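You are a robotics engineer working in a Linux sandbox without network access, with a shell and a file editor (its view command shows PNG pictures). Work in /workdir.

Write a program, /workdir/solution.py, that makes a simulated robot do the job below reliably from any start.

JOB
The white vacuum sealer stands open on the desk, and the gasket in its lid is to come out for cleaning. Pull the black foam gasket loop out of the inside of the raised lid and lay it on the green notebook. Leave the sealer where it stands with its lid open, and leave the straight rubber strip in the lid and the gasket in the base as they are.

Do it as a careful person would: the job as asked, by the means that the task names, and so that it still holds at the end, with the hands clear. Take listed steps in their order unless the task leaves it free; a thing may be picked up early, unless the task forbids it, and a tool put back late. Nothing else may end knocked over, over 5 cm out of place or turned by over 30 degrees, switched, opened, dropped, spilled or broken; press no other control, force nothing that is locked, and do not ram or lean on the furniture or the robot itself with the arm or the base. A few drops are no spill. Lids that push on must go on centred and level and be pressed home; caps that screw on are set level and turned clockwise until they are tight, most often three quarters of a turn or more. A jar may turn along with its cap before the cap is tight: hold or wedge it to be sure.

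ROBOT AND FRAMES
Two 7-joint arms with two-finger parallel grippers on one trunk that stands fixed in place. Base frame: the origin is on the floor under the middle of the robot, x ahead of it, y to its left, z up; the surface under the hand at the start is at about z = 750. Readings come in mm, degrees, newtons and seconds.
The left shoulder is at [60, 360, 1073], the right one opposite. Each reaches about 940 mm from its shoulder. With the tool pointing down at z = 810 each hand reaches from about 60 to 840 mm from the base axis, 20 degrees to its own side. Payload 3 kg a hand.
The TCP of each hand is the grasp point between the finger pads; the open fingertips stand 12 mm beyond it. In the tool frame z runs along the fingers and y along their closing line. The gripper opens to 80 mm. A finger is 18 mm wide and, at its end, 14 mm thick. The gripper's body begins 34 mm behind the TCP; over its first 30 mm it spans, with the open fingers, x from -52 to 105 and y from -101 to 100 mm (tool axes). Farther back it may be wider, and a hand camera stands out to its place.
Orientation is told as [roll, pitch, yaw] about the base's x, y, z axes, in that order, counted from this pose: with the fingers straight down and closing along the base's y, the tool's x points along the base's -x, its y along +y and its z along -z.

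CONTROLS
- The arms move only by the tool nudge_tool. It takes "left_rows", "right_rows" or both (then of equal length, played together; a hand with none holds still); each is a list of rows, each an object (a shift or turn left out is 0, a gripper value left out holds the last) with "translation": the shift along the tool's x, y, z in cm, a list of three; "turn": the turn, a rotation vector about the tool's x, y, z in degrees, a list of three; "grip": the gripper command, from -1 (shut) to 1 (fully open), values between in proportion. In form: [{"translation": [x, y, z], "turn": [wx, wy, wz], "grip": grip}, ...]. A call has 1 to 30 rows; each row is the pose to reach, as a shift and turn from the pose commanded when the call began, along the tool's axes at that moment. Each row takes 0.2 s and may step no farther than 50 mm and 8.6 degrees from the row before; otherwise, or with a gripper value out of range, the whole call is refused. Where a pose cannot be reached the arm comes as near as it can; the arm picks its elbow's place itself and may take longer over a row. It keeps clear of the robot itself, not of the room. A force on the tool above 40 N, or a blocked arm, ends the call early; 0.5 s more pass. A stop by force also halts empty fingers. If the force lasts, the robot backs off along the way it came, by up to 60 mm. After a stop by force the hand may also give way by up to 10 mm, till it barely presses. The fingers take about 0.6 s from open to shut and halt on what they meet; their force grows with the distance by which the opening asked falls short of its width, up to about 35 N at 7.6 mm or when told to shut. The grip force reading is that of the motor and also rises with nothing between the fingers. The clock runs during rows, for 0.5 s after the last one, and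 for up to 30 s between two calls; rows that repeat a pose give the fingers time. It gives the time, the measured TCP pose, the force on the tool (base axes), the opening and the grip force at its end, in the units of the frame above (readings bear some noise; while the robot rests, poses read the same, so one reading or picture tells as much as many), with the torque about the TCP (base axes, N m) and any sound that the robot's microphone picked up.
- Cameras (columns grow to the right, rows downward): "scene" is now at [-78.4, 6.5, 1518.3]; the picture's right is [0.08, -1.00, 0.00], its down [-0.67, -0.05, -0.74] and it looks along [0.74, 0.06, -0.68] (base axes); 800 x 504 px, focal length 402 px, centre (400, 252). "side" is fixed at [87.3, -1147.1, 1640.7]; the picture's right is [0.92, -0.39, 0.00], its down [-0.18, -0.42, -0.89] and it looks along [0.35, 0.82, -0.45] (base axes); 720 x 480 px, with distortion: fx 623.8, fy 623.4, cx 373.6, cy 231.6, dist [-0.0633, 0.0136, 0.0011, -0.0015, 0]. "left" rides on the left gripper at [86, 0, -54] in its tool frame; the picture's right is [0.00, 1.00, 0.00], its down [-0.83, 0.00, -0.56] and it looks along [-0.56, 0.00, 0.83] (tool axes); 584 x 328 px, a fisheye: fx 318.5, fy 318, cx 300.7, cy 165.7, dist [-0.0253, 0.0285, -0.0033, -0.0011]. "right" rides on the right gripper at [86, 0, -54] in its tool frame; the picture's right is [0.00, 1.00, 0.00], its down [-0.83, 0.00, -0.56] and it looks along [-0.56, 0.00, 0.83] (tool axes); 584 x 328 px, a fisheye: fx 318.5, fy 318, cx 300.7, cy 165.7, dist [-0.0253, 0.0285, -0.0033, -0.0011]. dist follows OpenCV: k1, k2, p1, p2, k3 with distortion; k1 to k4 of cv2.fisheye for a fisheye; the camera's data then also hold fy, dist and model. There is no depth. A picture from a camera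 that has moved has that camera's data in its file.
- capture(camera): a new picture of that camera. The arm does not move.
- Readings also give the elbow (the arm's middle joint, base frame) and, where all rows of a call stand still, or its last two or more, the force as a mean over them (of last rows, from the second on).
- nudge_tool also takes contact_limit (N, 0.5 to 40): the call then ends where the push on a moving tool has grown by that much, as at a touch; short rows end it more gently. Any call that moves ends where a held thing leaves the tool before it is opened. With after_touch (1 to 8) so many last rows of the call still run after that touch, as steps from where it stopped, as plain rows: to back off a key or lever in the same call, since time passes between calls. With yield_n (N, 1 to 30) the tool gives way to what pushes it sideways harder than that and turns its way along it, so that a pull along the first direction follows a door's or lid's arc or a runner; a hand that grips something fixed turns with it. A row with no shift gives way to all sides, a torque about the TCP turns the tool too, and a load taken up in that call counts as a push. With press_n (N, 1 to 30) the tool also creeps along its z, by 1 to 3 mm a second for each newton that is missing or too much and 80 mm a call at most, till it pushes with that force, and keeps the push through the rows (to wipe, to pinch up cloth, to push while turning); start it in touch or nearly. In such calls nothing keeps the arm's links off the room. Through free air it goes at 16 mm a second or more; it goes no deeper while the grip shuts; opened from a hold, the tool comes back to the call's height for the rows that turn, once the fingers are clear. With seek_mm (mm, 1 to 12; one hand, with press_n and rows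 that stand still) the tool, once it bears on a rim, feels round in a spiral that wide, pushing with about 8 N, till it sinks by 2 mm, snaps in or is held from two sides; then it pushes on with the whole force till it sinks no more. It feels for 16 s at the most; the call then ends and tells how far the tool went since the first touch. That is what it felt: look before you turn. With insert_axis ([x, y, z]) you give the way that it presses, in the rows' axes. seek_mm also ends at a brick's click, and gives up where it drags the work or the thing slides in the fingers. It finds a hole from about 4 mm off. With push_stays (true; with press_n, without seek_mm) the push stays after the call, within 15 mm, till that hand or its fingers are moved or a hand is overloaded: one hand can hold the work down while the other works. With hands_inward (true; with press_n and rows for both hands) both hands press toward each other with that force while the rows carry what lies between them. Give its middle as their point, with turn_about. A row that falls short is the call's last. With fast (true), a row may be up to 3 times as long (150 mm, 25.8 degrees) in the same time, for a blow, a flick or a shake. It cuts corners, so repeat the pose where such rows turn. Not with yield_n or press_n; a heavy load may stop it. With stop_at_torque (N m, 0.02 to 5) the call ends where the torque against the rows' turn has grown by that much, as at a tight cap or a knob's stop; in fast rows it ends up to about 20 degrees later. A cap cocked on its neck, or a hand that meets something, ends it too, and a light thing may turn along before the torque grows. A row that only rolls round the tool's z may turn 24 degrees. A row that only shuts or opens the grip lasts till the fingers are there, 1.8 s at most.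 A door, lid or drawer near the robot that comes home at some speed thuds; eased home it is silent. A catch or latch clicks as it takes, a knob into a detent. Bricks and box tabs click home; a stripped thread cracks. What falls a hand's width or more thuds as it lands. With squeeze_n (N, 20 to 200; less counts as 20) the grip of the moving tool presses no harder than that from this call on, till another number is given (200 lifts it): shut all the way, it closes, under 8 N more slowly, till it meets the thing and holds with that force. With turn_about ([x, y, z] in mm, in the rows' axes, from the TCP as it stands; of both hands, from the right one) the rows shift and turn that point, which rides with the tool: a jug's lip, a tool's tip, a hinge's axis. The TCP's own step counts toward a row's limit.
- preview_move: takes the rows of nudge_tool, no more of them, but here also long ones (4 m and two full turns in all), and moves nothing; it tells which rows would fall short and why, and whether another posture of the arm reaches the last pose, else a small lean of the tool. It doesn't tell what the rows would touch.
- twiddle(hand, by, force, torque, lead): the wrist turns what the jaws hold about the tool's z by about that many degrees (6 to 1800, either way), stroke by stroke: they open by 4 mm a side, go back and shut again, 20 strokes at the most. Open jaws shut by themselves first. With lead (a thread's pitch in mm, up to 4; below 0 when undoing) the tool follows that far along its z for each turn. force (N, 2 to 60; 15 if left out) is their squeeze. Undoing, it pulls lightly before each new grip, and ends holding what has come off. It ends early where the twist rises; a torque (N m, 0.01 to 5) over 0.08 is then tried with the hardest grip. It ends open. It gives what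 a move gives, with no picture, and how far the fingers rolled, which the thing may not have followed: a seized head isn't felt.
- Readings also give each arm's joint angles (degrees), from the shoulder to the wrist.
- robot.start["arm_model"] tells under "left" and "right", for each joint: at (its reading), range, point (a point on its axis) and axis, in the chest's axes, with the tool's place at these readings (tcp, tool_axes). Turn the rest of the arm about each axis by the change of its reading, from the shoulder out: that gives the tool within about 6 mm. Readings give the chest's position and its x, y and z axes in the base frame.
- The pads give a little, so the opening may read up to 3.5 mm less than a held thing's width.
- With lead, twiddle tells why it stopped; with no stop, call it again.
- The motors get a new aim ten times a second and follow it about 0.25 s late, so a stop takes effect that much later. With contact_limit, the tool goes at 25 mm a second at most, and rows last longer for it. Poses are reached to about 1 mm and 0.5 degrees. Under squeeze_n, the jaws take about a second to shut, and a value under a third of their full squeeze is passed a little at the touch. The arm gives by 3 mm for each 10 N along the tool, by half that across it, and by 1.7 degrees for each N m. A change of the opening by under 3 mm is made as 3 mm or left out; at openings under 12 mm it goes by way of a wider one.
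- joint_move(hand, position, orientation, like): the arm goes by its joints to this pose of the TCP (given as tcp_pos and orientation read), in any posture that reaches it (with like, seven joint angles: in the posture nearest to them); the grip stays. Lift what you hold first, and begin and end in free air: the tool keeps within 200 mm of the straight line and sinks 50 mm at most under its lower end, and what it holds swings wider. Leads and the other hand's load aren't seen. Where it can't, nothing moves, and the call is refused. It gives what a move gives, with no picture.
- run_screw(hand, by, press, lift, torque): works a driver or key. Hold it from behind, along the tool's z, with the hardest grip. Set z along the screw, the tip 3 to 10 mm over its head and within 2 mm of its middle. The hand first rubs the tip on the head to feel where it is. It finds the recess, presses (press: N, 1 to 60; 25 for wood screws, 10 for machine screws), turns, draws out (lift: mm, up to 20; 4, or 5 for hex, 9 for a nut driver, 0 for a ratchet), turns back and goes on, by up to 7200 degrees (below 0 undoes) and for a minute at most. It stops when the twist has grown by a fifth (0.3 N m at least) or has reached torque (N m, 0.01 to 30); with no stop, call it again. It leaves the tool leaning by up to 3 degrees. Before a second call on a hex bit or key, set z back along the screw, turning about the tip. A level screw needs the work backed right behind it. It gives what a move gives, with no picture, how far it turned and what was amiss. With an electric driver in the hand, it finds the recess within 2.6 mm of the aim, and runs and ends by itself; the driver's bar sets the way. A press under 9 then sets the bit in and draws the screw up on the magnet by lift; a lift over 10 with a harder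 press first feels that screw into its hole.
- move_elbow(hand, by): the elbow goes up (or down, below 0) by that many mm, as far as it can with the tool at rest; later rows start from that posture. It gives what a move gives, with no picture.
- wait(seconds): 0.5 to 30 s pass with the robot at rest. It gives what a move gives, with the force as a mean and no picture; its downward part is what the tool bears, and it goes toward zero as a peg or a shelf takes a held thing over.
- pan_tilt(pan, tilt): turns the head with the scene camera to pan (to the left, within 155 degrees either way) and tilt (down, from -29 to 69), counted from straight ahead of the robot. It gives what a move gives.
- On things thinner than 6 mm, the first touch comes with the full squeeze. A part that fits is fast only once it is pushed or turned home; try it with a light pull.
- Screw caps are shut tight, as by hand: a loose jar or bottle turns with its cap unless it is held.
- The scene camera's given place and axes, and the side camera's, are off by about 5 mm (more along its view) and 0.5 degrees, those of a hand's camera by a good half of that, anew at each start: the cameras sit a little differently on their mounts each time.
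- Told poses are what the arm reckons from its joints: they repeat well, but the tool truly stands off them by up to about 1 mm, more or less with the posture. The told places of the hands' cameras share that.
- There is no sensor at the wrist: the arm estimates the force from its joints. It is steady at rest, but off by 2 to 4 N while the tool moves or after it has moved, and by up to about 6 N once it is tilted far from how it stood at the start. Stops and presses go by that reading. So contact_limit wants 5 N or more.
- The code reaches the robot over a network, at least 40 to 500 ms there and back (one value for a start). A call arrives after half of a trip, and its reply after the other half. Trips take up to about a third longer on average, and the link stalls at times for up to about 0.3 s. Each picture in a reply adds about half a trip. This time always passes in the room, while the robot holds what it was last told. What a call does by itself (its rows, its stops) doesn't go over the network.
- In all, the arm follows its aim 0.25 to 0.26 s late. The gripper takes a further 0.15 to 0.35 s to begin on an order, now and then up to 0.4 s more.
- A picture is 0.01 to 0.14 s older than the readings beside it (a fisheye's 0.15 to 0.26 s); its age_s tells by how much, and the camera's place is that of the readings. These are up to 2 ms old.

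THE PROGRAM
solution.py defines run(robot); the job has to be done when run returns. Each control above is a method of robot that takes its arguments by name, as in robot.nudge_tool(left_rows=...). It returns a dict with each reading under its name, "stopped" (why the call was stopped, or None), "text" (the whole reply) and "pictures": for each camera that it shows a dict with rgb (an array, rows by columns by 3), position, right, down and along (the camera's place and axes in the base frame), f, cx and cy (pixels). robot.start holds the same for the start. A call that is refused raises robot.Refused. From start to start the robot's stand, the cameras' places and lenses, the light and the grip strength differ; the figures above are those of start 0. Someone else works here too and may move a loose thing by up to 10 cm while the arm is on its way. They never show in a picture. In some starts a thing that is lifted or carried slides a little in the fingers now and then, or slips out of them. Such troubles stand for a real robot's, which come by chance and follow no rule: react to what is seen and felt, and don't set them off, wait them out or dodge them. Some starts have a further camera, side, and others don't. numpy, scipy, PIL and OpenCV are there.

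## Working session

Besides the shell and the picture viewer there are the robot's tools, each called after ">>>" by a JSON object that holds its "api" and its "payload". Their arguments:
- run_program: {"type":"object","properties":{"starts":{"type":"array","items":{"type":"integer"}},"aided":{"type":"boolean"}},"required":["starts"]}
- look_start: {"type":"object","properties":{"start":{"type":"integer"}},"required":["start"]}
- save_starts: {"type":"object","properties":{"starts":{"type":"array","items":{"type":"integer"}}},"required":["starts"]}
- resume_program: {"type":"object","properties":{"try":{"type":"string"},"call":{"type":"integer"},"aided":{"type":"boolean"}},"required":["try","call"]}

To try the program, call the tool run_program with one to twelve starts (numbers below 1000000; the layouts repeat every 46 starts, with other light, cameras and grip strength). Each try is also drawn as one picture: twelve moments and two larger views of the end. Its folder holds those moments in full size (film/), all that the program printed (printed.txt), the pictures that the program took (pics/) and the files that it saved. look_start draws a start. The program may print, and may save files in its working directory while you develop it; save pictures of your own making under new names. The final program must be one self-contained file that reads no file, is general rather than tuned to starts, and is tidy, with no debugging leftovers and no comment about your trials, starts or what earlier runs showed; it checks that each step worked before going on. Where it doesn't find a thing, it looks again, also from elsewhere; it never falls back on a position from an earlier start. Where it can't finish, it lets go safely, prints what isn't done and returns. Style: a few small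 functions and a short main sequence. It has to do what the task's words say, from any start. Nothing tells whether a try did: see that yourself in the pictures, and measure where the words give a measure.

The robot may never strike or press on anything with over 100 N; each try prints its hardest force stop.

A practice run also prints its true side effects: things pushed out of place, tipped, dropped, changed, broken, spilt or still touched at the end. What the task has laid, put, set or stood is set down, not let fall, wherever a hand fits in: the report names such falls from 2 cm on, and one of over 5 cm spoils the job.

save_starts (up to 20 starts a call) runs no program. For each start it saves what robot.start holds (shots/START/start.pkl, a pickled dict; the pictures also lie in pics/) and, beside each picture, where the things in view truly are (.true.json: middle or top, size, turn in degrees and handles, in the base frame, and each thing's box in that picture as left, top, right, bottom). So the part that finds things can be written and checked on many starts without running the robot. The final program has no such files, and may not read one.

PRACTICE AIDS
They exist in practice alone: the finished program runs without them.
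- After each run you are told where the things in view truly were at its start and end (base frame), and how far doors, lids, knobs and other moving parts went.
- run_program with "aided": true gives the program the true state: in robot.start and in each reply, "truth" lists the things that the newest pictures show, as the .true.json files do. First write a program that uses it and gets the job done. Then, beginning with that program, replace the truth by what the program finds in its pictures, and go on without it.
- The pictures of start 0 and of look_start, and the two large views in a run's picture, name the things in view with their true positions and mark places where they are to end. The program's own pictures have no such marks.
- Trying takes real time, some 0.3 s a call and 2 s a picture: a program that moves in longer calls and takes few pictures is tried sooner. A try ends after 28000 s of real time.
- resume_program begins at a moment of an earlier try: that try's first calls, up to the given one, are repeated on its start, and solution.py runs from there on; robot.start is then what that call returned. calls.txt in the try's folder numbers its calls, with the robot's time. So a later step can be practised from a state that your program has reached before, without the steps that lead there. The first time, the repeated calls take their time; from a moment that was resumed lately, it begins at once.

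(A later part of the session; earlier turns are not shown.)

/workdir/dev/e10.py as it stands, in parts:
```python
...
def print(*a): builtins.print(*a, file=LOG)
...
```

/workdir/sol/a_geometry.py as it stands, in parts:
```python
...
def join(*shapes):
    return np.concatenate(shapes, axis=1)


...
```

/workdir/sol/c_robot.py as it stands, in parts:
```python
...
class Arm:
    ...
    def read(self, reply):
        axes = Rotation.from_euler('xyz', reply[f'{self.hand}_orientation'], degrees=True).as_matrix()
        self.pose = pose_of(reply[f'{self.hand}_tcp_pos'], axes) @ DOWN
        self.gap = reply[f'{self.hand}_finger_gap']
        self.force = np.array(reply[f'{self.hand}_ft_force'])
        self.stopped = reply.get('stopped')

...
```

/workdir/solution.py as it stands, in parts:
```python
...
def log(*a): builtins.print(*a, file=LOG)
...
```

View /tmp/v/m.png

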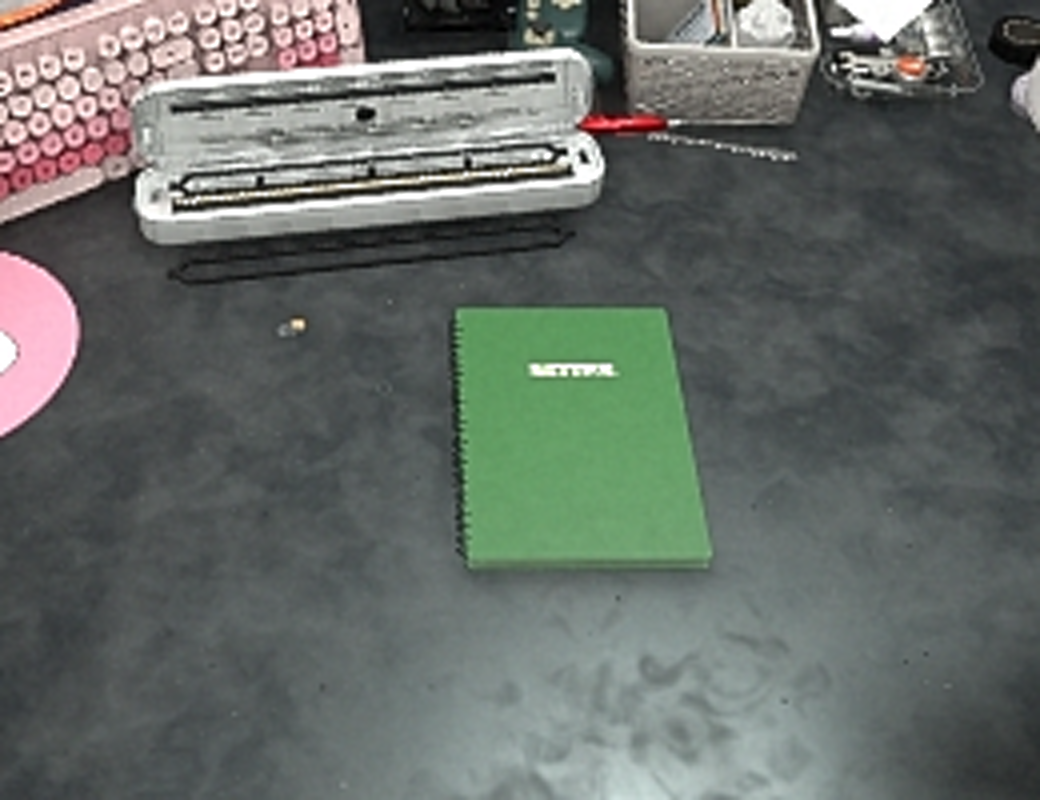

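```bash
cd /workdir && sed -n '/gap 2\|gap 1\./,$p' runs/020_start19/log.txt | cut -c1-150 | head -42 | tail -34; for d in runs/01[89]_* ; do echo -n "${d#runs/} "; python - $d <<'E'
import sys
L=open(sys.argv[1]+'/log.txt').read().split('\n'); g=None; out=[]; on=False
for i,l in enumerate(L):
    if l.startswith('r ') and 0.7<float(l.split('gap ')[1].split()[0])<4:
        if L[i+1].startswith('     T'):
            t=[x for x in eval(L[i+1][7:]) if x[0]=='upper fo']
            if t: out.append(f"{l.split('gap ')[1].split()[0]}:{t[0][1][2]:.0f}/{t[0][2]:.0f}/{t[0][3]}")
print(' '.join(out))
E
done
```

```text
l 53.4 [687.4  16.6 954.6] F [ 0.7  1.  -0.2] gap 60.0 q [ 21  28  10 106 -82  30  15]  
r 55.0 [ 697.5 -139.1  822.5] F [ 0.8 -0.6 -1.3] gap 2.0 q [ 42  40 -23 109 133  27 -86]  
     T [('upper fo', [691.0, 4.0, 823.0], -81.0, 81), ('notebook', [540.0, -120.0, 756.0], -90.0, 0), ('vacuum s', [770.0, 12.0, 768.0], -82.0, 0)]
r 60.0 [ 426.2 -186.6  812.6] F [ 0.7  1.8 -1.5] gap 0.0 q [ 26  13 -10 150  90  43  25] stopped in row 21 (right hand): the held thing left the tool;
     T [('notebook', [540.0, -120.0, 756.0], -90.0, 0), ('upper fo', [551.0, -111.0, 766.0], -147.0, 0), ('vacuum s', [770.0, 12.0, 768.0], -82.0, 0)]
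PRINT the right hand did not get to its place
r 61.7 [ 425.9 -186.9  949.7] F [ 0.2  1.  -1.6] gap 80.0 q [ 24 -13 -10 157  65  44  54]  
     T [('vacuum s', [770.0, 12.0, 768.0], -82.0, 0), ('notebook', [540.0, -120.0, 756.0], -90.0, 0), ('upper fo', [551.0, -111.0, 766.0], -147.0, 0)]
r 64.1 [ 450.8 -400.6 1049.9] F [-0.5 -0.1 -0.4] gap 80.0 q [  0 -26  -5 148  -3  58  -4]  
     T [('vacuum s', [770.0, 12.0, 768.0], -82.0, 0)]
l 65.4 [687.9  16.1 954.6] F [-0.3  1.1  1. ] gap 80.0 q [ 21  28  10 106 -82  31  15]  
l 68.2 [ 450.2  399.7 1050.2] F [ 0.8  2.8 -0.6] gap 80.0 q [ -5 -26  -1 148   0  58  -6]  
   fit [ 550.1 -112.1  762.5] rv[0. 0. 0.] 0.86
   fit_sealer [812.4  28.5 784. ] rv[0.  0.  7.9] lid 8.2 0.30
   fit [ 569.6 -101.7  757. ] rv[ 44.6  81.8 -44.6] 0.42
r 83.1 [ 586.6 -126.2  879.3] F [-0.7 -1.8  0.7] gap 80.0 q [ 13  21  10 122  -6  38  85]  
     T [('upper fo', [551.0, -111.0, 766.0], -147.0, 0), ('notebook', [540.0, -120.0, 756.0], -90.0, 0), ('vacuum s', [770.0, 12.0, 768.0], -82.0, 0)]
r 84.3 [ 586.4 -127.1  879.2] F [-0.6 -2.   0.4] gap 80.0 q [ 13  21  10 122  -6  38  85]  
   fit [ 556.7 -107.   761.7] rv[ 44.2  82.2 -46.1] 0.42
r 90.0 [ 556.7 -107.3  872. ] F [-0.6 -0.7 -0.9] gap 50.0 q [  2  21  25 125 -15  37   5]  
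r 94.0 [ 556.3 -107.   787.9] F [ 0.4 -1.2  0.9] gap 50.0 q [  5  32  20 124 -23  28  11]  
r 95.8 [ 556.5 -106.8  776.1] F [ 0.5 -0.9  0.6] gap 50.0 q [  6  34  19 123 -24  26  12] stopped in row 6 (right hand): the force on the tool changed
r 96.7 [ 556.5 -106.6  777.1] F [ 0.6 -0.8  0.4] gap 50.0 q [  6  34  19 123 -24  26  12]  
r 98.4 [ 556.5 -106.6  777.1] F [ 0.3 -0.9  0.5] gap 14.2 q [  6  34  19 123 -24  26  12]  
     T [('upper fo', [552.0, -111.0, 766.0], -148.0, 0), ('notebook', [540.0, -120.0, 756.0], -90.0, 0), ('vacuum s', [770.0, 12.0, 768.0], -82.0, 0)]
r 99.8 [ 556.5 -107.2  813.1] F [-0.4 -0.2 -0.8] gap 14.0 q [  4  29  22 125 -21  30  10]  
     T [('upper fo', [552.0, -111.0, 802.0], -148.0, 1), ('notebook', [540.0, -120.0, 756.0], -90.0, 0), ('vacuum s', [770.0, 12.0, 768.0], -82.0, 0)]
r 100.7 [ 550.5 -112.4  810. ] F [ 0.4 -0.5  1.2] gap 14.0 q [  3  28  22 126 -21  29   9]  
     T [('upper fo', [546.0, -116.0, 799.0], -148.0, 1), ('notebook', [540.0, -120.0, 756.0], -90.0, 0), ('vacuum s', [770.0, 12.0, 768.0], -82.0, 0)]
r 101.9 [ 550.4 -112.2  810. ] F [ 0.4 -0.5  1.3] gap 14.0 q [  3  28  22 126 -21  29   9]  
   fit [ 544.1 -125.6  762.5] rv[0.  0.  0.9] 0.54
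r 103.5 [ 543.6 -125.2  790.7] F [-0.3 -1.1  0.5] gap 14.0 q [  3  30  20 128 -23  26   9]  
     T [('upper fo', [539.0, -129.0, 780.0], -147.0, 1), ('notebook', [540.0, -120.0, 756.0], -90.0, 0), ('vacuum s', [770.0, 12.0, 768.0], -82.0, 0)]
r 105.0 [ 543.8 -125.6  777.1] F [ 0.2 -0.8  1.6] gap 14.0 q [  4  31  19 128 -24  24   9]  
018_start10 1.9:808/-82/80 1.9:808/-82/80 1.9:807/-82/80 1.9:827/-82/80 1.9:802/-147/1 1.9:782/-148/1 1.9:768/-148/1
018_start11 2.1:808/-82/80 2.1:806/-83/81 2.1:807/-82/81 2.1:823/-82/81 2.1:804/-147/3 2.1:804/-147/3 2.1:784/-144/3 2.1:769/-143/3
019_start12 2.0:808/-82/80 2.0:808/-82/81 2.0:809/-82/81 2.0:824/-82/81 2.0:803/-147/3 2.0:784/-147/3 2.0:770/-147/3
019_start13 1.8:808/-82/80 1.8:807/-82/80 1.8:808/-82/80 1.8:827/-82/80 1.8:794/-147/3 1.8:774/-149/3 1.8:768/-149/3
019_start14 1.9:808/-82/80 1.9:809/-82/81 1.9:808/-84/83 1.9:827/-84/82 1.9:793/-147/5 1.9:793/-147/5 1.9:773/-147/5 1.9:767/-147/5
019_start15 1.9:808/-82/80 1.9:807/-82/81 1.9:807/-81/81 1.9:822/-81/81 1.9:803/-147/3 1.9:783/-147/3 1.9:770/-147/3
019_start16 2.2:808/-82/80 2.2:805/-82/81 2.2:808/-82/80 2.2:825/-82/80 2.2:799/-146/1 2.2:798/-146/1 2.2:779/-144/1 2.2:766/-144/1
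019_start17 2.3:808/-82/80 2.2:807/-82/81 2.2:807/-82/81 2.2:824/-82/80 2.2:804/-146/2 2.2:805/-146/3 2.2:784/-146/3 2.2:771/-146/3
019_start18 2.2:808/-82/80 2.2:807/-82/81 2.2:808/-82/81 2.2:822/-82/81 2.2:803/-146/3 2.2:783/-146/3 2.2:769/-146/3
019_start19 2.0:808/-82/80 2.0:803/-83/83 2.0:805/-83/83
019_start20 1.9:808/-82/80 1.9:809/-82/81 1.9:810/-82/81 1.9:826/-82/81 1.9:800/-147/1 1.9:780/-145/2 1.9:767/-145/2
019_start21 2.2:808/-82/80 2.2:807/-82/81 2.2:809/-82/81 2.2:824/-82/82 2.2:802/-147/1 2.2:782/-147/1 2.2:769/-147/1
019_start22 1.9:808/-82/80 1.9:808/-82/81 1.9:809/-82/81 1.9:828/-82/81 1.9:802/-146/1 1.9:783/-150/1 1.9:768/-150/1
019_start23 1.9:808/-82/80 1.9:807/-82/81 1.9:808/-82/81 1.3:825/-85/87 1.3:794/-147/4 1.3:794/-147/4 1.3:774/-147/4 1.3:768/-147/4
```

```bash
cd /workdir && cat sol/a_geometry.py sol/b_vision.py
```

```text
"""Pull the foam gasket out of the vacuum sealer's lid and lay it on the green notebook.

The left hand holds the sealer down and its lid open while the right hand pinches one end of the
gasket. Things are found by fitting their edges to the pictures. Poses are 4 x 4 matrices, in mm.
"""
from itertools import chain

import cv2
import numpy as np
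from numpy.linalg import inv, norm
from scipy.ndimage import map_coordinates
from scipy.spatial.transform import Rotation


class Trouble(Exception):
    """A step did not work."""


def require(condition, complaint):
    if not condition:
        raise Trouble(complaint)


# ---------------------------------------------------------------- poses

def pose_of(place, axes):
    pose = np.zeros(np.shape(axes)[:-2] + (4, 4))
    pose[..., :3, :3], pose[..., :3, 3], pose[..., 3, 3] = axes, place, 1
    return pose


def shift(x=0, y=0, z=0):
    return pose_of([x, y, z], np.eye(3))


def spin(vector):
    return pose_of(0, Rotation.from_rotvec(vector, degrees=True).as_matrix())


def turn(axis, degrees):
    return spin(np.multiply.outer(degrees, np.eye(3)['xyz'.index(axis)]))


def place(pose):
    return pose[:3, 3]


def rotation(pose):
    return Rotation.from_matrix(pose[:3, :3])


def heading(vector):
    return np.degrees(np.arctan2(vector[1], vector[0]))


# ---------------------------------------------------------------- shapes

def edges(*paths, spacing):
    """Points along the paths, and their directions. The darker side is to the right of a path."""
    points, directions = [], []
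    for path in paths:
        corners = np.array(path, float)
        for a, b in zip(corners, corners[1:]):
            count = max(1, round(norm(b - a) / spacing))
            points += [[*(a + (b - a) * (k + 0.5) / count), 1] for k in range(count)]
            directions += [[*(b - a) / norm(b - a), 0]] * count
    return np.array([points, directions])


def mirrored(*paths):
    """The paths and their mirror images across y = 0."""
    return [*paths, *([(x, -y, z) for x, y, z in path[::-1]] for path in paths)]


def bars(*rows):
    """Edges along y, each as (x, z, half length); the length is negative where the dark side is below."""
    return edges(*([(x, -half, z), (x, half, z)] for x, z, half in rows), spacing=10)


def tips(*corners):
    """Both ends of the gasket loop, from the (length, width) corners of one quarter of it."""
    quarter = [(0, -y, z) for y, z in corners]
    return mirrored(quarter + [(x, y, -z) for x, y, z in quarter[::-1]])


def join(*shapes):
    return np.concatenate(shapes, axis=1)


def reverse(shape):
    return shape * [[[1]], [[-1]]]


DESK = 750
HINGE_HEIGHT = 34
GASKET_HALF_THICKNESS = 3
NOTEBOOK_THICKNESS = 12.5
NOTEBOOK_HALF = np.array([105, 75])

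# The sealer's base and lid have their origin in the middle of the hinge: x to the back, y to the left, z up.
SEAT = shift(3.7, 0, 24.5)
BASE = join(
    bars((-61.3, -29.8, -150), (-55.8, -4, 150), (-46, -2, -145), (-42.2, -1.2, 145),
         (-33.4, -1.8, -135), (-16.2, -4.5, 135), (-10.5, -2.8, -135)),
    edges(*mirrored([(-44, -152, -1.5), (-56, -152, -1.5)], [(-50, -176.5, 0), (-18, -176.5, 0)]), spacing=3))
SEATED_TIPS = join(
    edges(*tips((130, 12.7), (138, 12.7), (141.5, 11.3), (148, 2.7), (154, 2.7)), spacing=2.5),
    reverse(edges(*tips((130, 8.1), (136, 8.1), (139.5, 6.3), (143.2, 1)), spacing=2.5))) @ shift(2, 0, 24.5).T
SEATED_RUNS = bars((-0.5, 11.5, 130), (4, 16.4, -130), (2.5, 32.1, 130), (2.2, 38.2, -130))
LID = join(bars((0.5, -1.5, -150), (2.5, 40.5, 145), (2.5, 49, -145), (0.8, 61, -150), (17, 61, 150)),
           SEATED_RUNS, SEATED_TIPS)
AJAR = turn('y', 6)

# The loose gasket is a dark cord round this centre line: x through its thickness, y along it.
CORD_RADIUS = 3.2
CORD = join(bars((0, 10.4, 130), (0, -10.4, 130)), edges(*tips((130, 10.4), (138, 10.4), (146, 1), (152, 1)), spacing=5))
GASKET = join(CORD, reverse(CORD))

NOTEBOOK = edges([(*NOTEBOOK_HALF * side, 0) for side in ((1, 1), (-1, 1), (-1, -1), (1, -1), (1, 1))], spacing=8)

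# The open fingertips in the tool's frame, and the hand camera's nominal place there.
FINGERS = edges(*mirrored([(9, 49.6, 10.5), (9, 49.6, -3)], [(8, 49, -4), (-7.5, 49, -4)]), spacing=1)
MOUNT = shift(86, 0, -54.5) @ turn('y', -34.22) @ turn('z', 90)


# ---------------------------------------------------------------- vision

class View:
    """A picture with its lens and the camera's pose."""

    def __init__(self, picture, pose=None):
        if pose is None:
            pose = pose_of(picture['position'], np.transpose([picture[k] for k in ('right', 'down', 'along')]))
        self.lens, self.pose = picture, pose
        rgb = cv2.GaussianBlur(picture['rgb'].astype(np.float32), (0, 0), 0.8)
        grey = rgb.mean(axis=2)
        self.shade = grey / (cv2.GaussianBlur(grey, (0, 0), 8) + 10)
        self.green = np.clip(5 * (rgb[..., 1] - rgb[..., ::2].max(axis=2)) / (rgb[..., 1] + 10) - 0.5, 0, 1)

    def sample(self, image, points):
        """The image's values at points given in the camera's frame; NaN where they are out of sight."""
        side = norm(points[..., :2], axis=-1) + 1e-9
        if self.lens.get('model') == 'fisheye':
            angle = np.arctan2(side, points[..., 2])
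            scale = angle * np.polyval([*self.lens['dist'][::-1], 1], angle ** 2) / side
        else:
            scale = 1 / np.maximum(points[..., 2], 1e-3)
        column = self.lens['cx'] + self.lens['f'] * scale * points[..., 0]
        row = self.lens['cy'] + self.lens.get('fy', self.lens['f']) * scale * points[..., 1]
        return map_coordinates(image, [row, column], order=1, cval=np.nan)

    def contrast(self, shape, poses, image='shade', radius=0, reach=0):
        """For each pose and edge point, how much brighter the edge's left side is than its right side."""
        points, directions = shape[:, None] @ (inv(self.pose) @ poses)[..., :3, :].swapaxes(-1, -2)
        across = np.cross(directions, points)
        across /= norm(across, axis=-1, keepdims=True)
        reach = np.maximum(reach, norm(points, axis=-1, keepdims=True) / self.lens['f'])
        left, right = (self.sample(getattr(self, image), points + across * (radius + d)) for d in (reach, -reach))
        return np.nan_to_num(left - right)

    def match(self, shape, pose):
        return self.contrast(shape, pose).mean()


def search(score, spread, trials=2000):
    """The offsets with the best score: drawn at random within the spread, then narrowed down."""
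    random = np.random.default_rng(0)
    spread = np.array(spread, float)
    pool = random.uniform(-1, 1, (trials, len(spread)))
    for keep in (120, 90, 60, 45) + (30,) * 16:
        scores = np.concatenate([score(part * spread) for part in np.array_split(pool, len(pool) // 200)])
        best = pool[np.argsort(0.004 * (pool ** 2).sum(axis=1) - scores)[:keep]]
        steps = random.multivariate_normal(np.zeros(len(spread)), np.cov(best.T), 200)
        steps *= random.uniform(0.1, 1, (200, 1)) ** 2
        pool = np.vstack([best, best[random.integers(keep // 2, size=200)] + steps])
    offsets = best[:1] * spread
    return offsets, score(offsets)[0]


def displaced(pose, offsets):
    """The pose shifted and turned along its own axes by each row of offsets."""
    return pose @ pose_of(offsets[:, :3], np.eye(3)[None].repeat(len(offsets), 0)) @ spin(offsets[:, 3:6])


def fit(views, shape, pose, spread, trials=2000, **how):
    """The pose near the given one at which the shape matches the views best, and how well it does."""
    def score(offsets):
        return np.hstack([view.contrast(shape, displaced(pose, offsets), **how) for view in views]).mean(axis=-1)

    offsets, match = search(score, spread, trials)
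    return displaced(pose, offsets)[0], match


def fit_sealer(views, base, lid, spread, trials=2000):
    """Like fit, for the base and the lid together; the seventh spread is the hinge's."""
    def poses(offsets):
        bases = displaced(base, offsets)
        return bases, bases @ inv(base) @ lid @ turn('y', offsets[:, 6])

    def score(offsets):
        parts = [view.contrast(*part) for view in views for part in zip((BASE, LID), poses(offsets))]
        return np.hstack(parts).mean(axis=-1)

    offsets, match = search(score, spread, trials)
    return *(pose[0] for pose in poses(offsets)), match


def fit_gasket(views, pose, spread, trials=2000):
    return fit(views, GASKET, pose, spread, trials, radius=CORD_RADIUS, reach=1.5)


def see_notebook(view):
    """The pose of the notebook's cover, or None if too little of it shows."""
    x, y = np.mgrid[150:1000:4, -700:700:4]
    grid = np.dstack([x, y, np.full(x.shape, DESK + NOTEBOOK_THICKNESS), np.ones(x.shape)])
    green = view.sample(view.green, grid @ inv(view.pose)[:3].T) > 0.5
    if not green.any():
        return None
    labels = cv2.connectedComponents(green.astype(np.uint8))[1]
    middle = grid[labels == np.bincount(labels[green]).argmax()].mean(axis=0)
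    pose, match = fit([view], NOTEBOOK, shift(*middle[:3]), [70, 70, 0, 0, 0, 90], 5000, image='green', reach=5)
    return pose if match > 0.4 else None
```

```bash
cd /workdir && cat sol/c_robot.py sol/d_job.py; cat build.sh drop.sh; ls sol dev runs | head -100
```

```text
# ---------------------------------------------------------------- the robot

DOWN = turn('y', 180)
SHUT, OPEN = 0, 80


class Arm:
    """One arm, moved to poses in the base frame, with its camera calibrated on its own fingertips."""

    def __init__(self, robot, hand):
        self.robot, self.hand = robot, hand
        self.read(robot.start)
        self.aim, self.shut = self.pose, False
        self.rest = shift(450, 400 if hand == 'left' else -400, DESK + 300) @ DOWN
        self.rest_posture = list(robot.start[f'{hand}_joint angles'])
        self.mount, self.mount_match = MOUNT, 0
        self.calibrate(robot.start['pictures'][hand])

    def read(self, reply):
        axes = Rotation.from_euler('xyz', reply[f'{self.hand}_orientation'], degrees=True).as_matrix()
        self.pose = pose_of(reply[f'{self.hand}_tcp_pos'], axes) @ DOWN
        self.gap = reply[f'{self.hand}_finger_gap']
        self.force = np.array(reply[f'{self.hand}_ft_force'])
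        self.stopped = reply.get('stopped')

    def calibrate(self, picture):
        fingers, match = fit([View(picture, MOUNT)], FINGERS, np.eye(4), [9, 9, 9, 0.6, 0.6, 0.6], 6000)
        if match > self.mount_match:
            self.mount, self.mount_match = inv(fingers) @ MOUNT, match

    def picture(self):
        self.read(self.robot.wait(seconds=0.5))
        return self.robot.capture(camera=self.hand)['pictures'][self.hand]

    def look(self):
        picture = self.picture()
        return View(picture, self.pose @ self.mount)

    def nudge(self, rows, **options):
        self.read(self.robot.nudge_tool(**{f'{self.hand}_rows': rows}, **options))

    def grip(self, gap):
        self.nudge([{'grip': gap / 40 - 1}] * 3)
        self.shut = gap == SHUT

    def holds(self):
        return self.shut and self.gap > 0.7

    def move(self, goal, step=30, gap=None, **options):
        """Go straight to the goal. Rows count from the last commanded pose, which self.aim estimates."""
        way = inv(self.aim) @ goal
        vector = rotation(way).as_rotvec(degrees=True)
        count = int(min(30, 1 + max(norm(place(way)) / step, norm(vector) / 5)))
        grip = {} if gap is None else {'grip': gap / 40 - 1}
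        self.shut &= gap is None
        self.nudge([{'translation': (place(way) * part / 10).tolist(), 'turn': (vector * part).tolist(), **grip}
                    for part in np.arange(1, count + 1) / count], **options)
        if self.stopped or self.miss(goal) > 4:
            self.aim = self.pose
        elif norm(self.force) > 4.5:
            self.aim = goal
        else:
            self.aim = pose_of((place(goal) + place(self.pose)) / 2,
                               Rotation.from_matrix([goal[:3, :3], self.pose[:3, :3]]).mean().as_matrix())

    def miss(self, goal):
        return norm(place(self.pose - goal))

    def reach(self, goal, **options):
        """Like move, but the hand has to get there."""
        self.move(goal, **options)
        require(not self.stopped and self.miss(goal) < 4, f'the {self.hand} hand did not get to its place')

    def swing(self, goal, posture):
        """Go to the goal by the joints, through free air."""
        angles = rotation(goal @ DOWN).as_euler('xyz', degrees=True)
        self.read(self.robot.joint_move(hand=self.hand, position=place(goal).tolist(),
                                        orientation=angles.tolist(), like=posture))
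        self.aim = self.pose if self.stopped else goal
        require(not self.stopped, f'the {self.hand} arm was stopped on its way')

    def park(self):
        """Go up and aside, out of the head camera's view."""
        if self.miss(self.rest) > 10:
            self.move(shift(z=max(0, DESK + 200 - self.aim[2, 3])) @ self.aim, gap=OPEN)
            self.swing(self.rest, self.rest_posture)
        if self.mount_match < 0.35:
            self.calibrate(self.picture())


def head_views(robot):
    """Pictures from the head: straight ahead first, then from other angles."""
    for pan, tilt in ((0, 42), (25, 48), (-25, 48)):
        robot.pan_tilt(pan=pan, tilt=tilt)
        robot.wait(seconds=0.5)
        yield View(robot.capture(camera='scene')['pictures']['scene'])


# ---------------------------------------------------------------- looking round

def find_sealer(views):
    guess = shift(700, 0, DESK + HINGE_HEIGHT)
    for view in views:
        base, _, match = fit_sealer([view], guess, guess @ AJAR, [250, 350, 0, 0, 0, 35, 4], 25000)
        if match > 0.18:
            return base
    raise Trouble('the sealer is not in sight')


def find_notebook(views):
    for view in views:
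        notebook = see_notebook(view)
        if notebook is not None:
            return notebook
    raise Trouble('the notebook is not in sight')


def lying(x, y, z, direction):
    """The pose of the gasket flat on a surface at height z."""
    return shift(x, y, z + GASKET_HALF_THICKNESS) @ turn('z', direction - 90) @ turn('y', 90)


def find_loose_gasket(views, base):
    """The gasket's rough pose if it lies in front of the sealer, else None."""
    x, y, _ = place(base @ shift(-250, -30))
    for view in views:
        gasket, match = fit_gasket([view], lying(x, y, DESK + 4, heading(base[:3, 1])), [0, 300, 185, 90, 0, 0], 40000)
        if match > 0.1:
            return gasket


def lies_on_notebook(views):
    for view in views:
        notebook = see_notebook(view)
        if notebook is not None:
            gasket, match = fit_gasket([view], across(notebook), [0, 80, 80, 40, 0, 0], 10000)
            if match > 0.15:
                return norm(place(gasket - notebook)) < 45
    return False


# ---------------------------------------------------------------- out of the lid

BRACE_POSTURE = [20, 55, 10, 78, -90, 30, 15]
PINCH_POSTURE = [35, 50, -25, 95, 125, 28, -75]


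def heel_at(base, x, z):
    """The left tool's pose with one fingertip's outer edge at this place of the base, the other up by the lid."""
    return base @ shift(x, 10, z) @ turn('y', -47) @ turn('z', -90) @ DOWN @ shift(0, 44, -12)


def tips_at(lid, depth, aside=0):
    """The right tool's pose with the fingertips' corners astride the gasket's slanting right end."""
    return (lid @ shift(depth, -142.8, 19) @ turn('x', 34) @ shift(z=aside)
            @ turn('y', -47) @ DOWN @ shift(9, 0, -12))


def measure_sealer(left, base):
    """Bring the left hand over the sealer; the base's pose, and whether the gasket is in the lid."""
    left.swing(heel_at(base, -120, 100), BRACE_POSTURE)
    far = left.look()
    base, lid, match = fit_sealer([far], base, base @ AJAR, [30, 30, 2, 0, 0, 2, 5], 8000)
    require(match > 0.17, 'the sealer is not where the head saw it')
    left.reach(heel_at(base, -75, 30), gap=60)
    near = left.look()
    base, lid, _ = fit_sealer([far, near], base, lid, [3, 5, 3, 0.5, 0.5, 0.6, 2])
    require(near.match(BASE, base) > 0.12, 'the sealer has moved')
    return base, far.match(SEATED_RUNS, lid) > 0.2


def brace(left, base):
    """Press the sealer down with one finger; the other holds the lid against its stop."""
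    left.reach(heel_at(base, -52.3, 4), step=8, contact_limit=10)
    left.move(heel_at(base, -52.3, -1), step=2)
    left.nudge([{}] * 10, press_n=20, push_stays=True, insert_axis=(-left.aim[2, :3]).tolist())
    require(left.force[2] > 10 and left.miss(heel_at(base, -52.3, -2)) < 6, 'the left hand does not hold the sealer')


def measure_lid(right, base, lid):
    """Bring the right hand in front of the gasket's end; the lid's pose as its camera sees it."""
    right.swing(shift(z=90) @ tips_at(lid, -90), PINCH_POSTURE)
    right.reach(tips_at(lid, -55, 35), gap=9)
    far = right.look()
    base, lid, match = fit_sealer([far], base, lid, [5, 10, 3, 0.6, 1.5, 1, 4], 4000)
    require(match > 0.16, 'the right camera does not make out the lid')
    right.reach(tips_at(lid, -25, 25))
    near = right.look()
    base, lid, _ = fit_sealer([far, near], base, lid, [2, 2, 2, 0.5, 1, 0.5, 2])
    require(near.match(SEATED_TIPS, lid) > 0.03, "the gasket's end is not in its groove")
    return lid


def pinch_and_pull(right, lid):
    """Pinch the gasket's end and draw it out of its groove; the gasket's pose in the tool's frame."""
    right.reach(tips_at(lid, -10, 4), step=10)
    right.reach(tips_at(lid, -3), step=4)
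    right.move(tips_at(lid, 5.5), step=2, contact_limit=6)
    right.grip(SHUT)
    held = inv(right.pose) @ lid @ SEAT
    if not right.holds():
        right.grip(9)
    right.move(tips_at(lid, -3), step=1)
    right.move(tips_at(lid, -15), step=2)
    require(right.holds(), 'the fingers did not get the gasket out of the lid')
    return held


def pull_out(left, right, base):
    """Take the gasket out of the lid and clear of the sealer; its pose in the right tool's frame."""
    lid = base @ turn('y', 8)
    try:
        brace(left, base)
        lid = measure_lid(right, base @ turn('y', -1), lid)
        held = pinch_and_pull(right, lid)
    finally:
        left.aim = left.pose
        left.move(heel_at(base, -56, 16), step=4)
        left.move(heel_at(base, -130, 130))
        if right.miss(tips_at(lid, 0)) < 90:
            right.move(shift(z=5) @ tips_at(lid, -110), step=20)
    require(right.holds(), 'the gasket slipped out of the fingers')
    return held


# ---------------------------------------------------------------- after a slip

def rake(right, start, lean, length, feel):
    """Lower the shut fingers' edge to the start pose and draw it along that pose's -x."""
    def edge_at(x, z):
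        return start @ shift(x, 0, z) @ turn('y', -lean) @ DOWN @ shift(-9, 0, -12)

    right.reach(edge_at(-20, 110), gap=SHUT)
    right.reach(edge_at(0, 15), step=15, contact_limit=10)
    right.move(edge_at(0, -5 if feel else 0), step=2, contact_limit=6)
    height = place(inv(edge_at(0, 0)) @ right.pose) @ edge_at(0, 0)[2, :3] + (1 if feel else 0)
    right.move(edge_at(0, height))
    right.move(edge_at(-length, height), step=5, contact_limit=10)
    right.move(shift(z=60) @ right.aim)


def measure_loose_gasket(right, gasket):
    """Look down on the gasket with the hand's camera; its pose, headed so that the wrist can turn to it."""
    x, y, z = place(gasket)
    direction = (heading(gasket[:3, 1]) + 45) % 180 - 45
    above = shift(x, y, DESK + 130) @ turn('z', direction - 90 * (direction > 30) + 90 * (direction <= 30)) @ DOWN
    right.reach(above @ shift(-30), gap=OPEN)
    view = right.look()
    gasket, match = fit_gasket([view], lying(x, y, DESK + 4, direction), [6, 40, 30, 6, 0, 2], 10000)
    require(match > 0.08, "the hand's camera does not find the gasket")
    return gasket


def pick_up(right, gasket, base):
    """Take the loose gasket by its middle, after drawing it away from the lid if the hand needs room."""
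    gasket = measure_loose_gasket(right, gasket)
    x, y, _ = place(gasket)
    direction = heading(gasket[:3, 1])
    behind = place(inv(base) @ gasket)[0]
    if behind > -122:
        rake(right, shift(x, y, DESK) @ turn('z', direction - 90) @ shift(-4), 16, behind + 136, feel=True)
        raise Trouble('the gasket was too near the lid')
    grasp = shift(x, y, DESK + 12) @ turn('z', direction) @ DOWN
    right.reach(shift(z=110) @ grasp, gap=50)
    right.reach(shift(z=26) @ grasp, contact_limit=10)
    right.move(shift(z=-4) @ grasp, step=3, contact_limit=6)
    right.move(shift(z=1.5) @ right.pose)
    right.grip(SHUT)
    require(right.holds(), 'the fingers missed the gasket')
    held = inv(right.pose) @ lying(x, y, right.pose[2, 3] - 13, direction)
    right.move(shift(z=HOVER) @ right.aim, step=10)
    require(right.holds(), 'the gasket slipped out of the fingers')
    return held


# ---------------------------------------------------------------- onto the notebook

HOVER = 35


def across(notebook):
    """The gasket's pose along that diagonal of the notebook which runs most nearly ahead and to the left."""
    diagonals = heading(notebook[:3, 0]) + np.array([1, -1]) * (heading(NOTEBOOK_HALF) - 3)
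    return lying(*place(notebook), 45 + min((diagonals + 45) % 180 - 90, key=abs))


def lay_down(right, held, notebook):
    """Carry the gasket low over the notebook, check that the notebook is still there, and set it down."""
    for _ in range(4):
        right.reach(shift(z=HOVER) @ across(notebook) @ inv(held), step=20)
        expected, notebook = notebook, find_notebook(chain([right.look()], head_views(right.robot)))
        if norm(place(notebook - expected)) < 25:
            break
    goal = across(notebook) @ inv(held)
    right.reach(shift(z=15) @ goal, step=10)
    right.move(shift(z=1) @ goal, step=4, contact_limit=8)
    require(right.holds(), 'the gasket slipped out of the fingers')
    right.grip(right.gap + 8)
    right.move(shift(z=60) @ goal, step=10)


# ---------------------------------------------------------------- the job

def take_gasket(left, right, views, first):
    base = find_sealer(views())
    gasket = None if first else find_loose_gasket(views(), base)
    if gasket is not None:
        return pick_up(right, gasket, base)
    base, seated = measure_sealer(left, base)
    if seated:
        return pull_out(left, right, base)
    left.park()
    rake(right, base @ shift(-17, -45, 1.5), 30, 65, feel=False)
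    raise Trouble('the gasket was on the sealer')


def run(robot):
    left, right = Arm(robot, 'left'), Arm(robot, 'right')
    laid = False
    for attempt in range(7):
        try:
            right.park()
            left.park()
            if laid and lies_on_notebook(head_views(robot)):
                print('done')
                return
            laid = False
            notebook = find_notebook(head_views(robot))
            lay_down(right, take_gasket(left, right, lambda: head_views(robot), attempt == 0), notebook)
            laid = True
        except (Trouble, robot.Refused) as trouble:
            print(trouble)
    right.park()
    left.park()
#!/bin/sh
cd /workdir; cat sol/[a-y]_*.py > solution.py
for f in "$@"; do cat sol/z_$f.txt >> solution.py; done
python -m py_compile solution.py
#!/bin/sh
# drop.sh start:distance ...
cd /workdir; ./build.sh debug
python - "$@" <<'P'
import sys,pickle
D={}
for a in sys.argv[1:]:
    s,d=a.split(':'); D[round(pickle.load(open(f'/workdir/shots/{s}/start.pkl','rb'))['right_tcp_pos'][0])]=int(d)
t=open('sol/z_drop.txt').read().split('\n'); t[1]=f'DROPS = {D}'
open('solution.py','a').write('\n'.join(t))
P
python -m py_compile solution.py
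dev:
brief.py
cache.py
cam.py
data.py
e1.py
e10.py
e2.py
e3.py
e4.py
e5.py
e6.py
e7.py
e8.py
e9.py
fing.py
fing2.py
fit.py
h.py
kin.py
lib.py
model.py
mont.py
t1.py
t2.py
t3.py
t4.py
t5.py
vis.py

runs:
004_start0
005_start0
006_start0
007_start0
008_start0
009_start0
010_start0
011_start0
012_start0
013_start0
014_start0
015_start0
015_start1
015_start2
015_start3
016_start0
016_start1
016_start2
016_start3
017_start4
017_start5
017_start6
017_start7
017_start8
017_start9
018_start10
018_start11
019_start12
019_start13
019_start14
019_start15
019_start16
019_start17
019_start18
019_start19
019_start20
019_start21
019_start22
019_start23
020_start19
020_start24
020_start25
020_start26

sol:
a_geometry.py
b_vision.py
c_robot.py
d_job.py
z_debug.txt
z_drop.txt
```

```bash
cd /workdir && cat sol/z_debug.txt sol/z_drop.txt; cat dev/h.py dev/brief.py dev/mont.py; ls runs/020_start24 runs/020_start24/pics runs/020_start24/film; cat runs/020_start24/printed.txt | head -50
```

```text
# ---- development only
import builtins
np.set_printoptions(precision=1, suppress=True, linewidth=200)
LOG = open('log.txt', 'w', buffering=1)
def log(*a): builtins.print(*a, file=LOG)
def print(*a): builtins.print(*a); log('PRINT', *a)
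def brief(p): return f'{place(p)} rv{rotation(p).as_rotvec(degrees=True)}'
def _wrap(name, say):
    f = globals()[name]
    def g(*a, **k):
        r = f(*a, **k); log('  ', name, say(r)); return r
    globals()[name] = g
_wrap('fit', lambda r: f'{brief(r[0])} {r[1]:.2f}')
_wrap('fit_sealer', lambda r: f'{brief(r[0])} lid {np.degrees(rotation(inv(r[0]) @ r[1]).magnitude()):.1f} {r[2]:.2f}')
_read = Arm.read
def _r(self, reply):
    _read(self, reply)
    log(self.hand[0], reply['time_s'], place(self.pose), 'F', self.force, 'gap', self.gap, 'q', np.round(reply[self.hand + '_joint angles']).astype(int), self.stopped or '', reply.get('sound') or '')
    T = [(t['name'][:8], t['centre'], t.get('yaw', t.get('now')), t.get('tilt')) for t in reply.get('truth', []) if t['name'] in ('upper foam gasket', 'vacuum sealer', 'notebook')]
    if T and T != getattr(Arm, 'T', None): log('     T', T); Arm.T = T
Arm.read = _r
_match = View.match
def _m(self, *a):
    r = _match(self, *a); log('   match', round(float(r), 2)); return r
View.match = _m

DROPS = dict(eval(open('/workdir/dev/drops.txt').read())) if False else {DROPS}
_nudge = Arm.nudge
def _n(self, rows, **o):
    key = round(self.robot.start['right_tcp_pos'][0])
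    if self.hand == 'right' and self.holds() and 'translation' in rows[0] and not hasattr(self, 'dropped'):
        gone = getattr(self, 'gone', 0); limit = DROPS.get(key, 1e9)
        far = [gone + 10 * norm(r['translation']) for r in rows]; self.gone = far[-1]
        if far[-1] > limit:
            k = next(i for i, f in enumerate(far) if f > limit); self.dropped = True; log('PRINT test drop', limit)
            rows = rows[:k + 2]
            for r in rows[max(0, k - 1):]: r['grip'] = -0.7
            _nudge(self, rows, **o); _nudge(self, [{'grip': -1}] * 3); self.stopped = 'test drop'; return
    _nudge(self, rows, **o)
Arm.nudge = _n
import sys,pickle,time,glob,re,json,numpy as np,cv2
sys.path.insert(0,'/workdir/dev')
from cam import load,project,gam
for f in sorted(glob.glob('/workdir/sol/[a-z]_*.py')): exec(compile(open(f).read(),f,'exec'))
np.set_printoptions(precision=2,suppress=True,linewidth=200)
PIV=[np.array(v,float) for v in ([749,16,784],[799,-34,784],[799,66,784],[849,16,784],[799,16,784])]
def true(s,lid=3,tilt=0):
    b=shift(*PIV[s%5])@turn('z',7.6)@turn('y',tilt); return b,b@turn('y',lid)
def delta(p,t):
    d=inv(t)@p; return np.r_[place(d),rotation(d).as_rotvec(degrees=True)]
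def old():
    D=pickle.load(open('/tmp/v/views.pkl','rb')); out={}
    for s in D:
        out[s]={}
        for k,v in D[s].items():
            out[s][k]=w=View(v.lens,pose_of(v.origin,v.axes))
            if hasattr(v,'tcp'): w.tool=pose_of(v.tcp,v.R); w.mount=pose_of(*v.mount[:2])
    return out
def draw(v,parts,k=2,**how):
    im=cv2.resize(gam(v.lens['rgb'],.7),None,fx=k,fy=k,interpolation=cv2.INTER_CUBIC)
    c=dict(v.lens,position=place(v.pose),right=v.pose[:3,0],down=v.pose[:3,1],along=v.pose[:3,2])
    for sh,p in parts:
        for q,cc in zip(project(c,(sh[0]@p.T)[:,:3]),v.contrast(sh,p,**how)[0]):
            if abs(q).max()<2000: cv2.circle(im,tuple(int(t) for t in (q+.5)*k),1,(0,255,0) if cc>0 else (255,0,0),-1)
    return im[:,:,::-1].copy()
import sys,re,glob,numpy as np
for d in sorted(sum([glob.glob(f'/workdir/runs/{a}_start*') for a in sys.argv[1:]],[]),key=lambda d:(d.split('/')[-1][:3],int(d.split('start')[-1]))):
    L=open(d+'/log.txt').read().split('\n'); T=[eval(l[7:]) for l in L if l.startswith('     T')]
    def seq(n): return [t for x in T for t in x if t[0]==n]
    out=[d.split('/')[-1]]
    for n in ('notebook','vacuum s'):
        q=seq(n)
        if q: out.append(f'{n[:4]} moved {np.subtract(q[-1][1],q[0][1]).astype(int).tolist()} {q[-1][2]-q[0][2]:.0f}')
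    g=seq('upper fo'); nb=seq('notebook')
    if g and nb: out.append(f'G {np.subtract(g[-1][1],nb[-1][1]).astype(int).tolist()} {g[-1][2]:.0f} maxtilt@hover {max([t[3] for t in g if t[3]<45],default=0)}')
    out.append('m '+' '.join(l.split()[-1] for l in L if l.startswith('   fit_sealer')))
    out+= [l[6:] for l in L if l.startswith('PRINT')]
    out+= [l.split('] ')[-1].strip()[:90] for l in L if re.match(r'[lr] \d',l) and l.split(']')[-1].strip()]
    print(' | '.join(out))
import sys,cv2,numpy as np
# mont.py out scale cols rot files...
out,scale,cols,rot=sys.argv[1],float(sys.argv[2]),int(sys.argv[3]),int(sys.argv[4])
ims=[]
for f in sys.argv[5:]:
    i=cv2.imread(f)
    if rot: i=np.ascontiguousarray(np.rot90(i,rot))
    i=cv2.resize(i,None,fx=scale,fy=scale,interpolation=cv2.INTER_CUBIC if scale>1 else cv2.INTER_AREA)
    cv2.putText(i,'/'.join(f.split('/')[-3::2]),(5,15),0,0.5,(0,255,255),1)
    ims.append(i)
H=max(i.shape[0] for i in ims);W=max(i.shape[1] for i in ims)
ims=[cv2.copyMakeBorder(i,0,H-i.shape[0],0,W-i.shape[1],0) for i in ims]
while len(ims)%cols: ims.append(np.zeros_like(ims[0]))
cv2.imwrite(out,np.vstack([np.hstack(ims[r:r+cols]) for r in range(0,len(ims),cols)]))
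runs/020_start24:
calls.txt
film
film.png
log.txt
pics
printed.txt
solution.py

runs/020_start24/film:
00_0s.png
01_16s.png
02_35s.png
03_61s.png
04_75s.png
05_94s.png
06_108s.png
07_119s.png
08_141s.png
09_162s.png
10_186s.png
11_212s.png

runs/020_start24/pics:
000_left.json
000_left.png
000_right.json
000_right.png
000_scene.json
000_scene.png
000_side.json
000_side.png
008_scene.json
008_scene.png
011_scene.json
011_scene.png
015_left.json
015_left.png
019_left.json
019_left.png
028_right.json
028_right.png
031_right.json
031_right.png
053_scene.json
053_scene.png
056_scene.json
056_scene.png
059_scene.json
059_scene.png
063_right.json
063_right.png
072_scene.json
072_scene.png
075_scene.json
075_scene.png
078_scene.json
078_scene.png
086_scene.json
086_scene.png
089_scene.json
089_scene.png
092_scene.json
092_scene.png
099_scene.json
099_scene.png
102_scene.json
102_scene.png
105_scene.json
105_scene.png
112_scene.json
112_scene.png
115_scene.json
115_scene.png
118_scene.json
118_scene.png
121_right.json
121_right.png
129_scene.json
129_scene.png
132_scene.json
132_scene.png
135_scene.json
135_scene.png
138_right.json
138_right.png
the gasket slipped out of the fingers
the right hand did not get to its place
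the right hand did not get to its place
the right hand did not get to its place
the right hand did not get to its place
the right hand did not get to its place
the right hand did not get to its place
```

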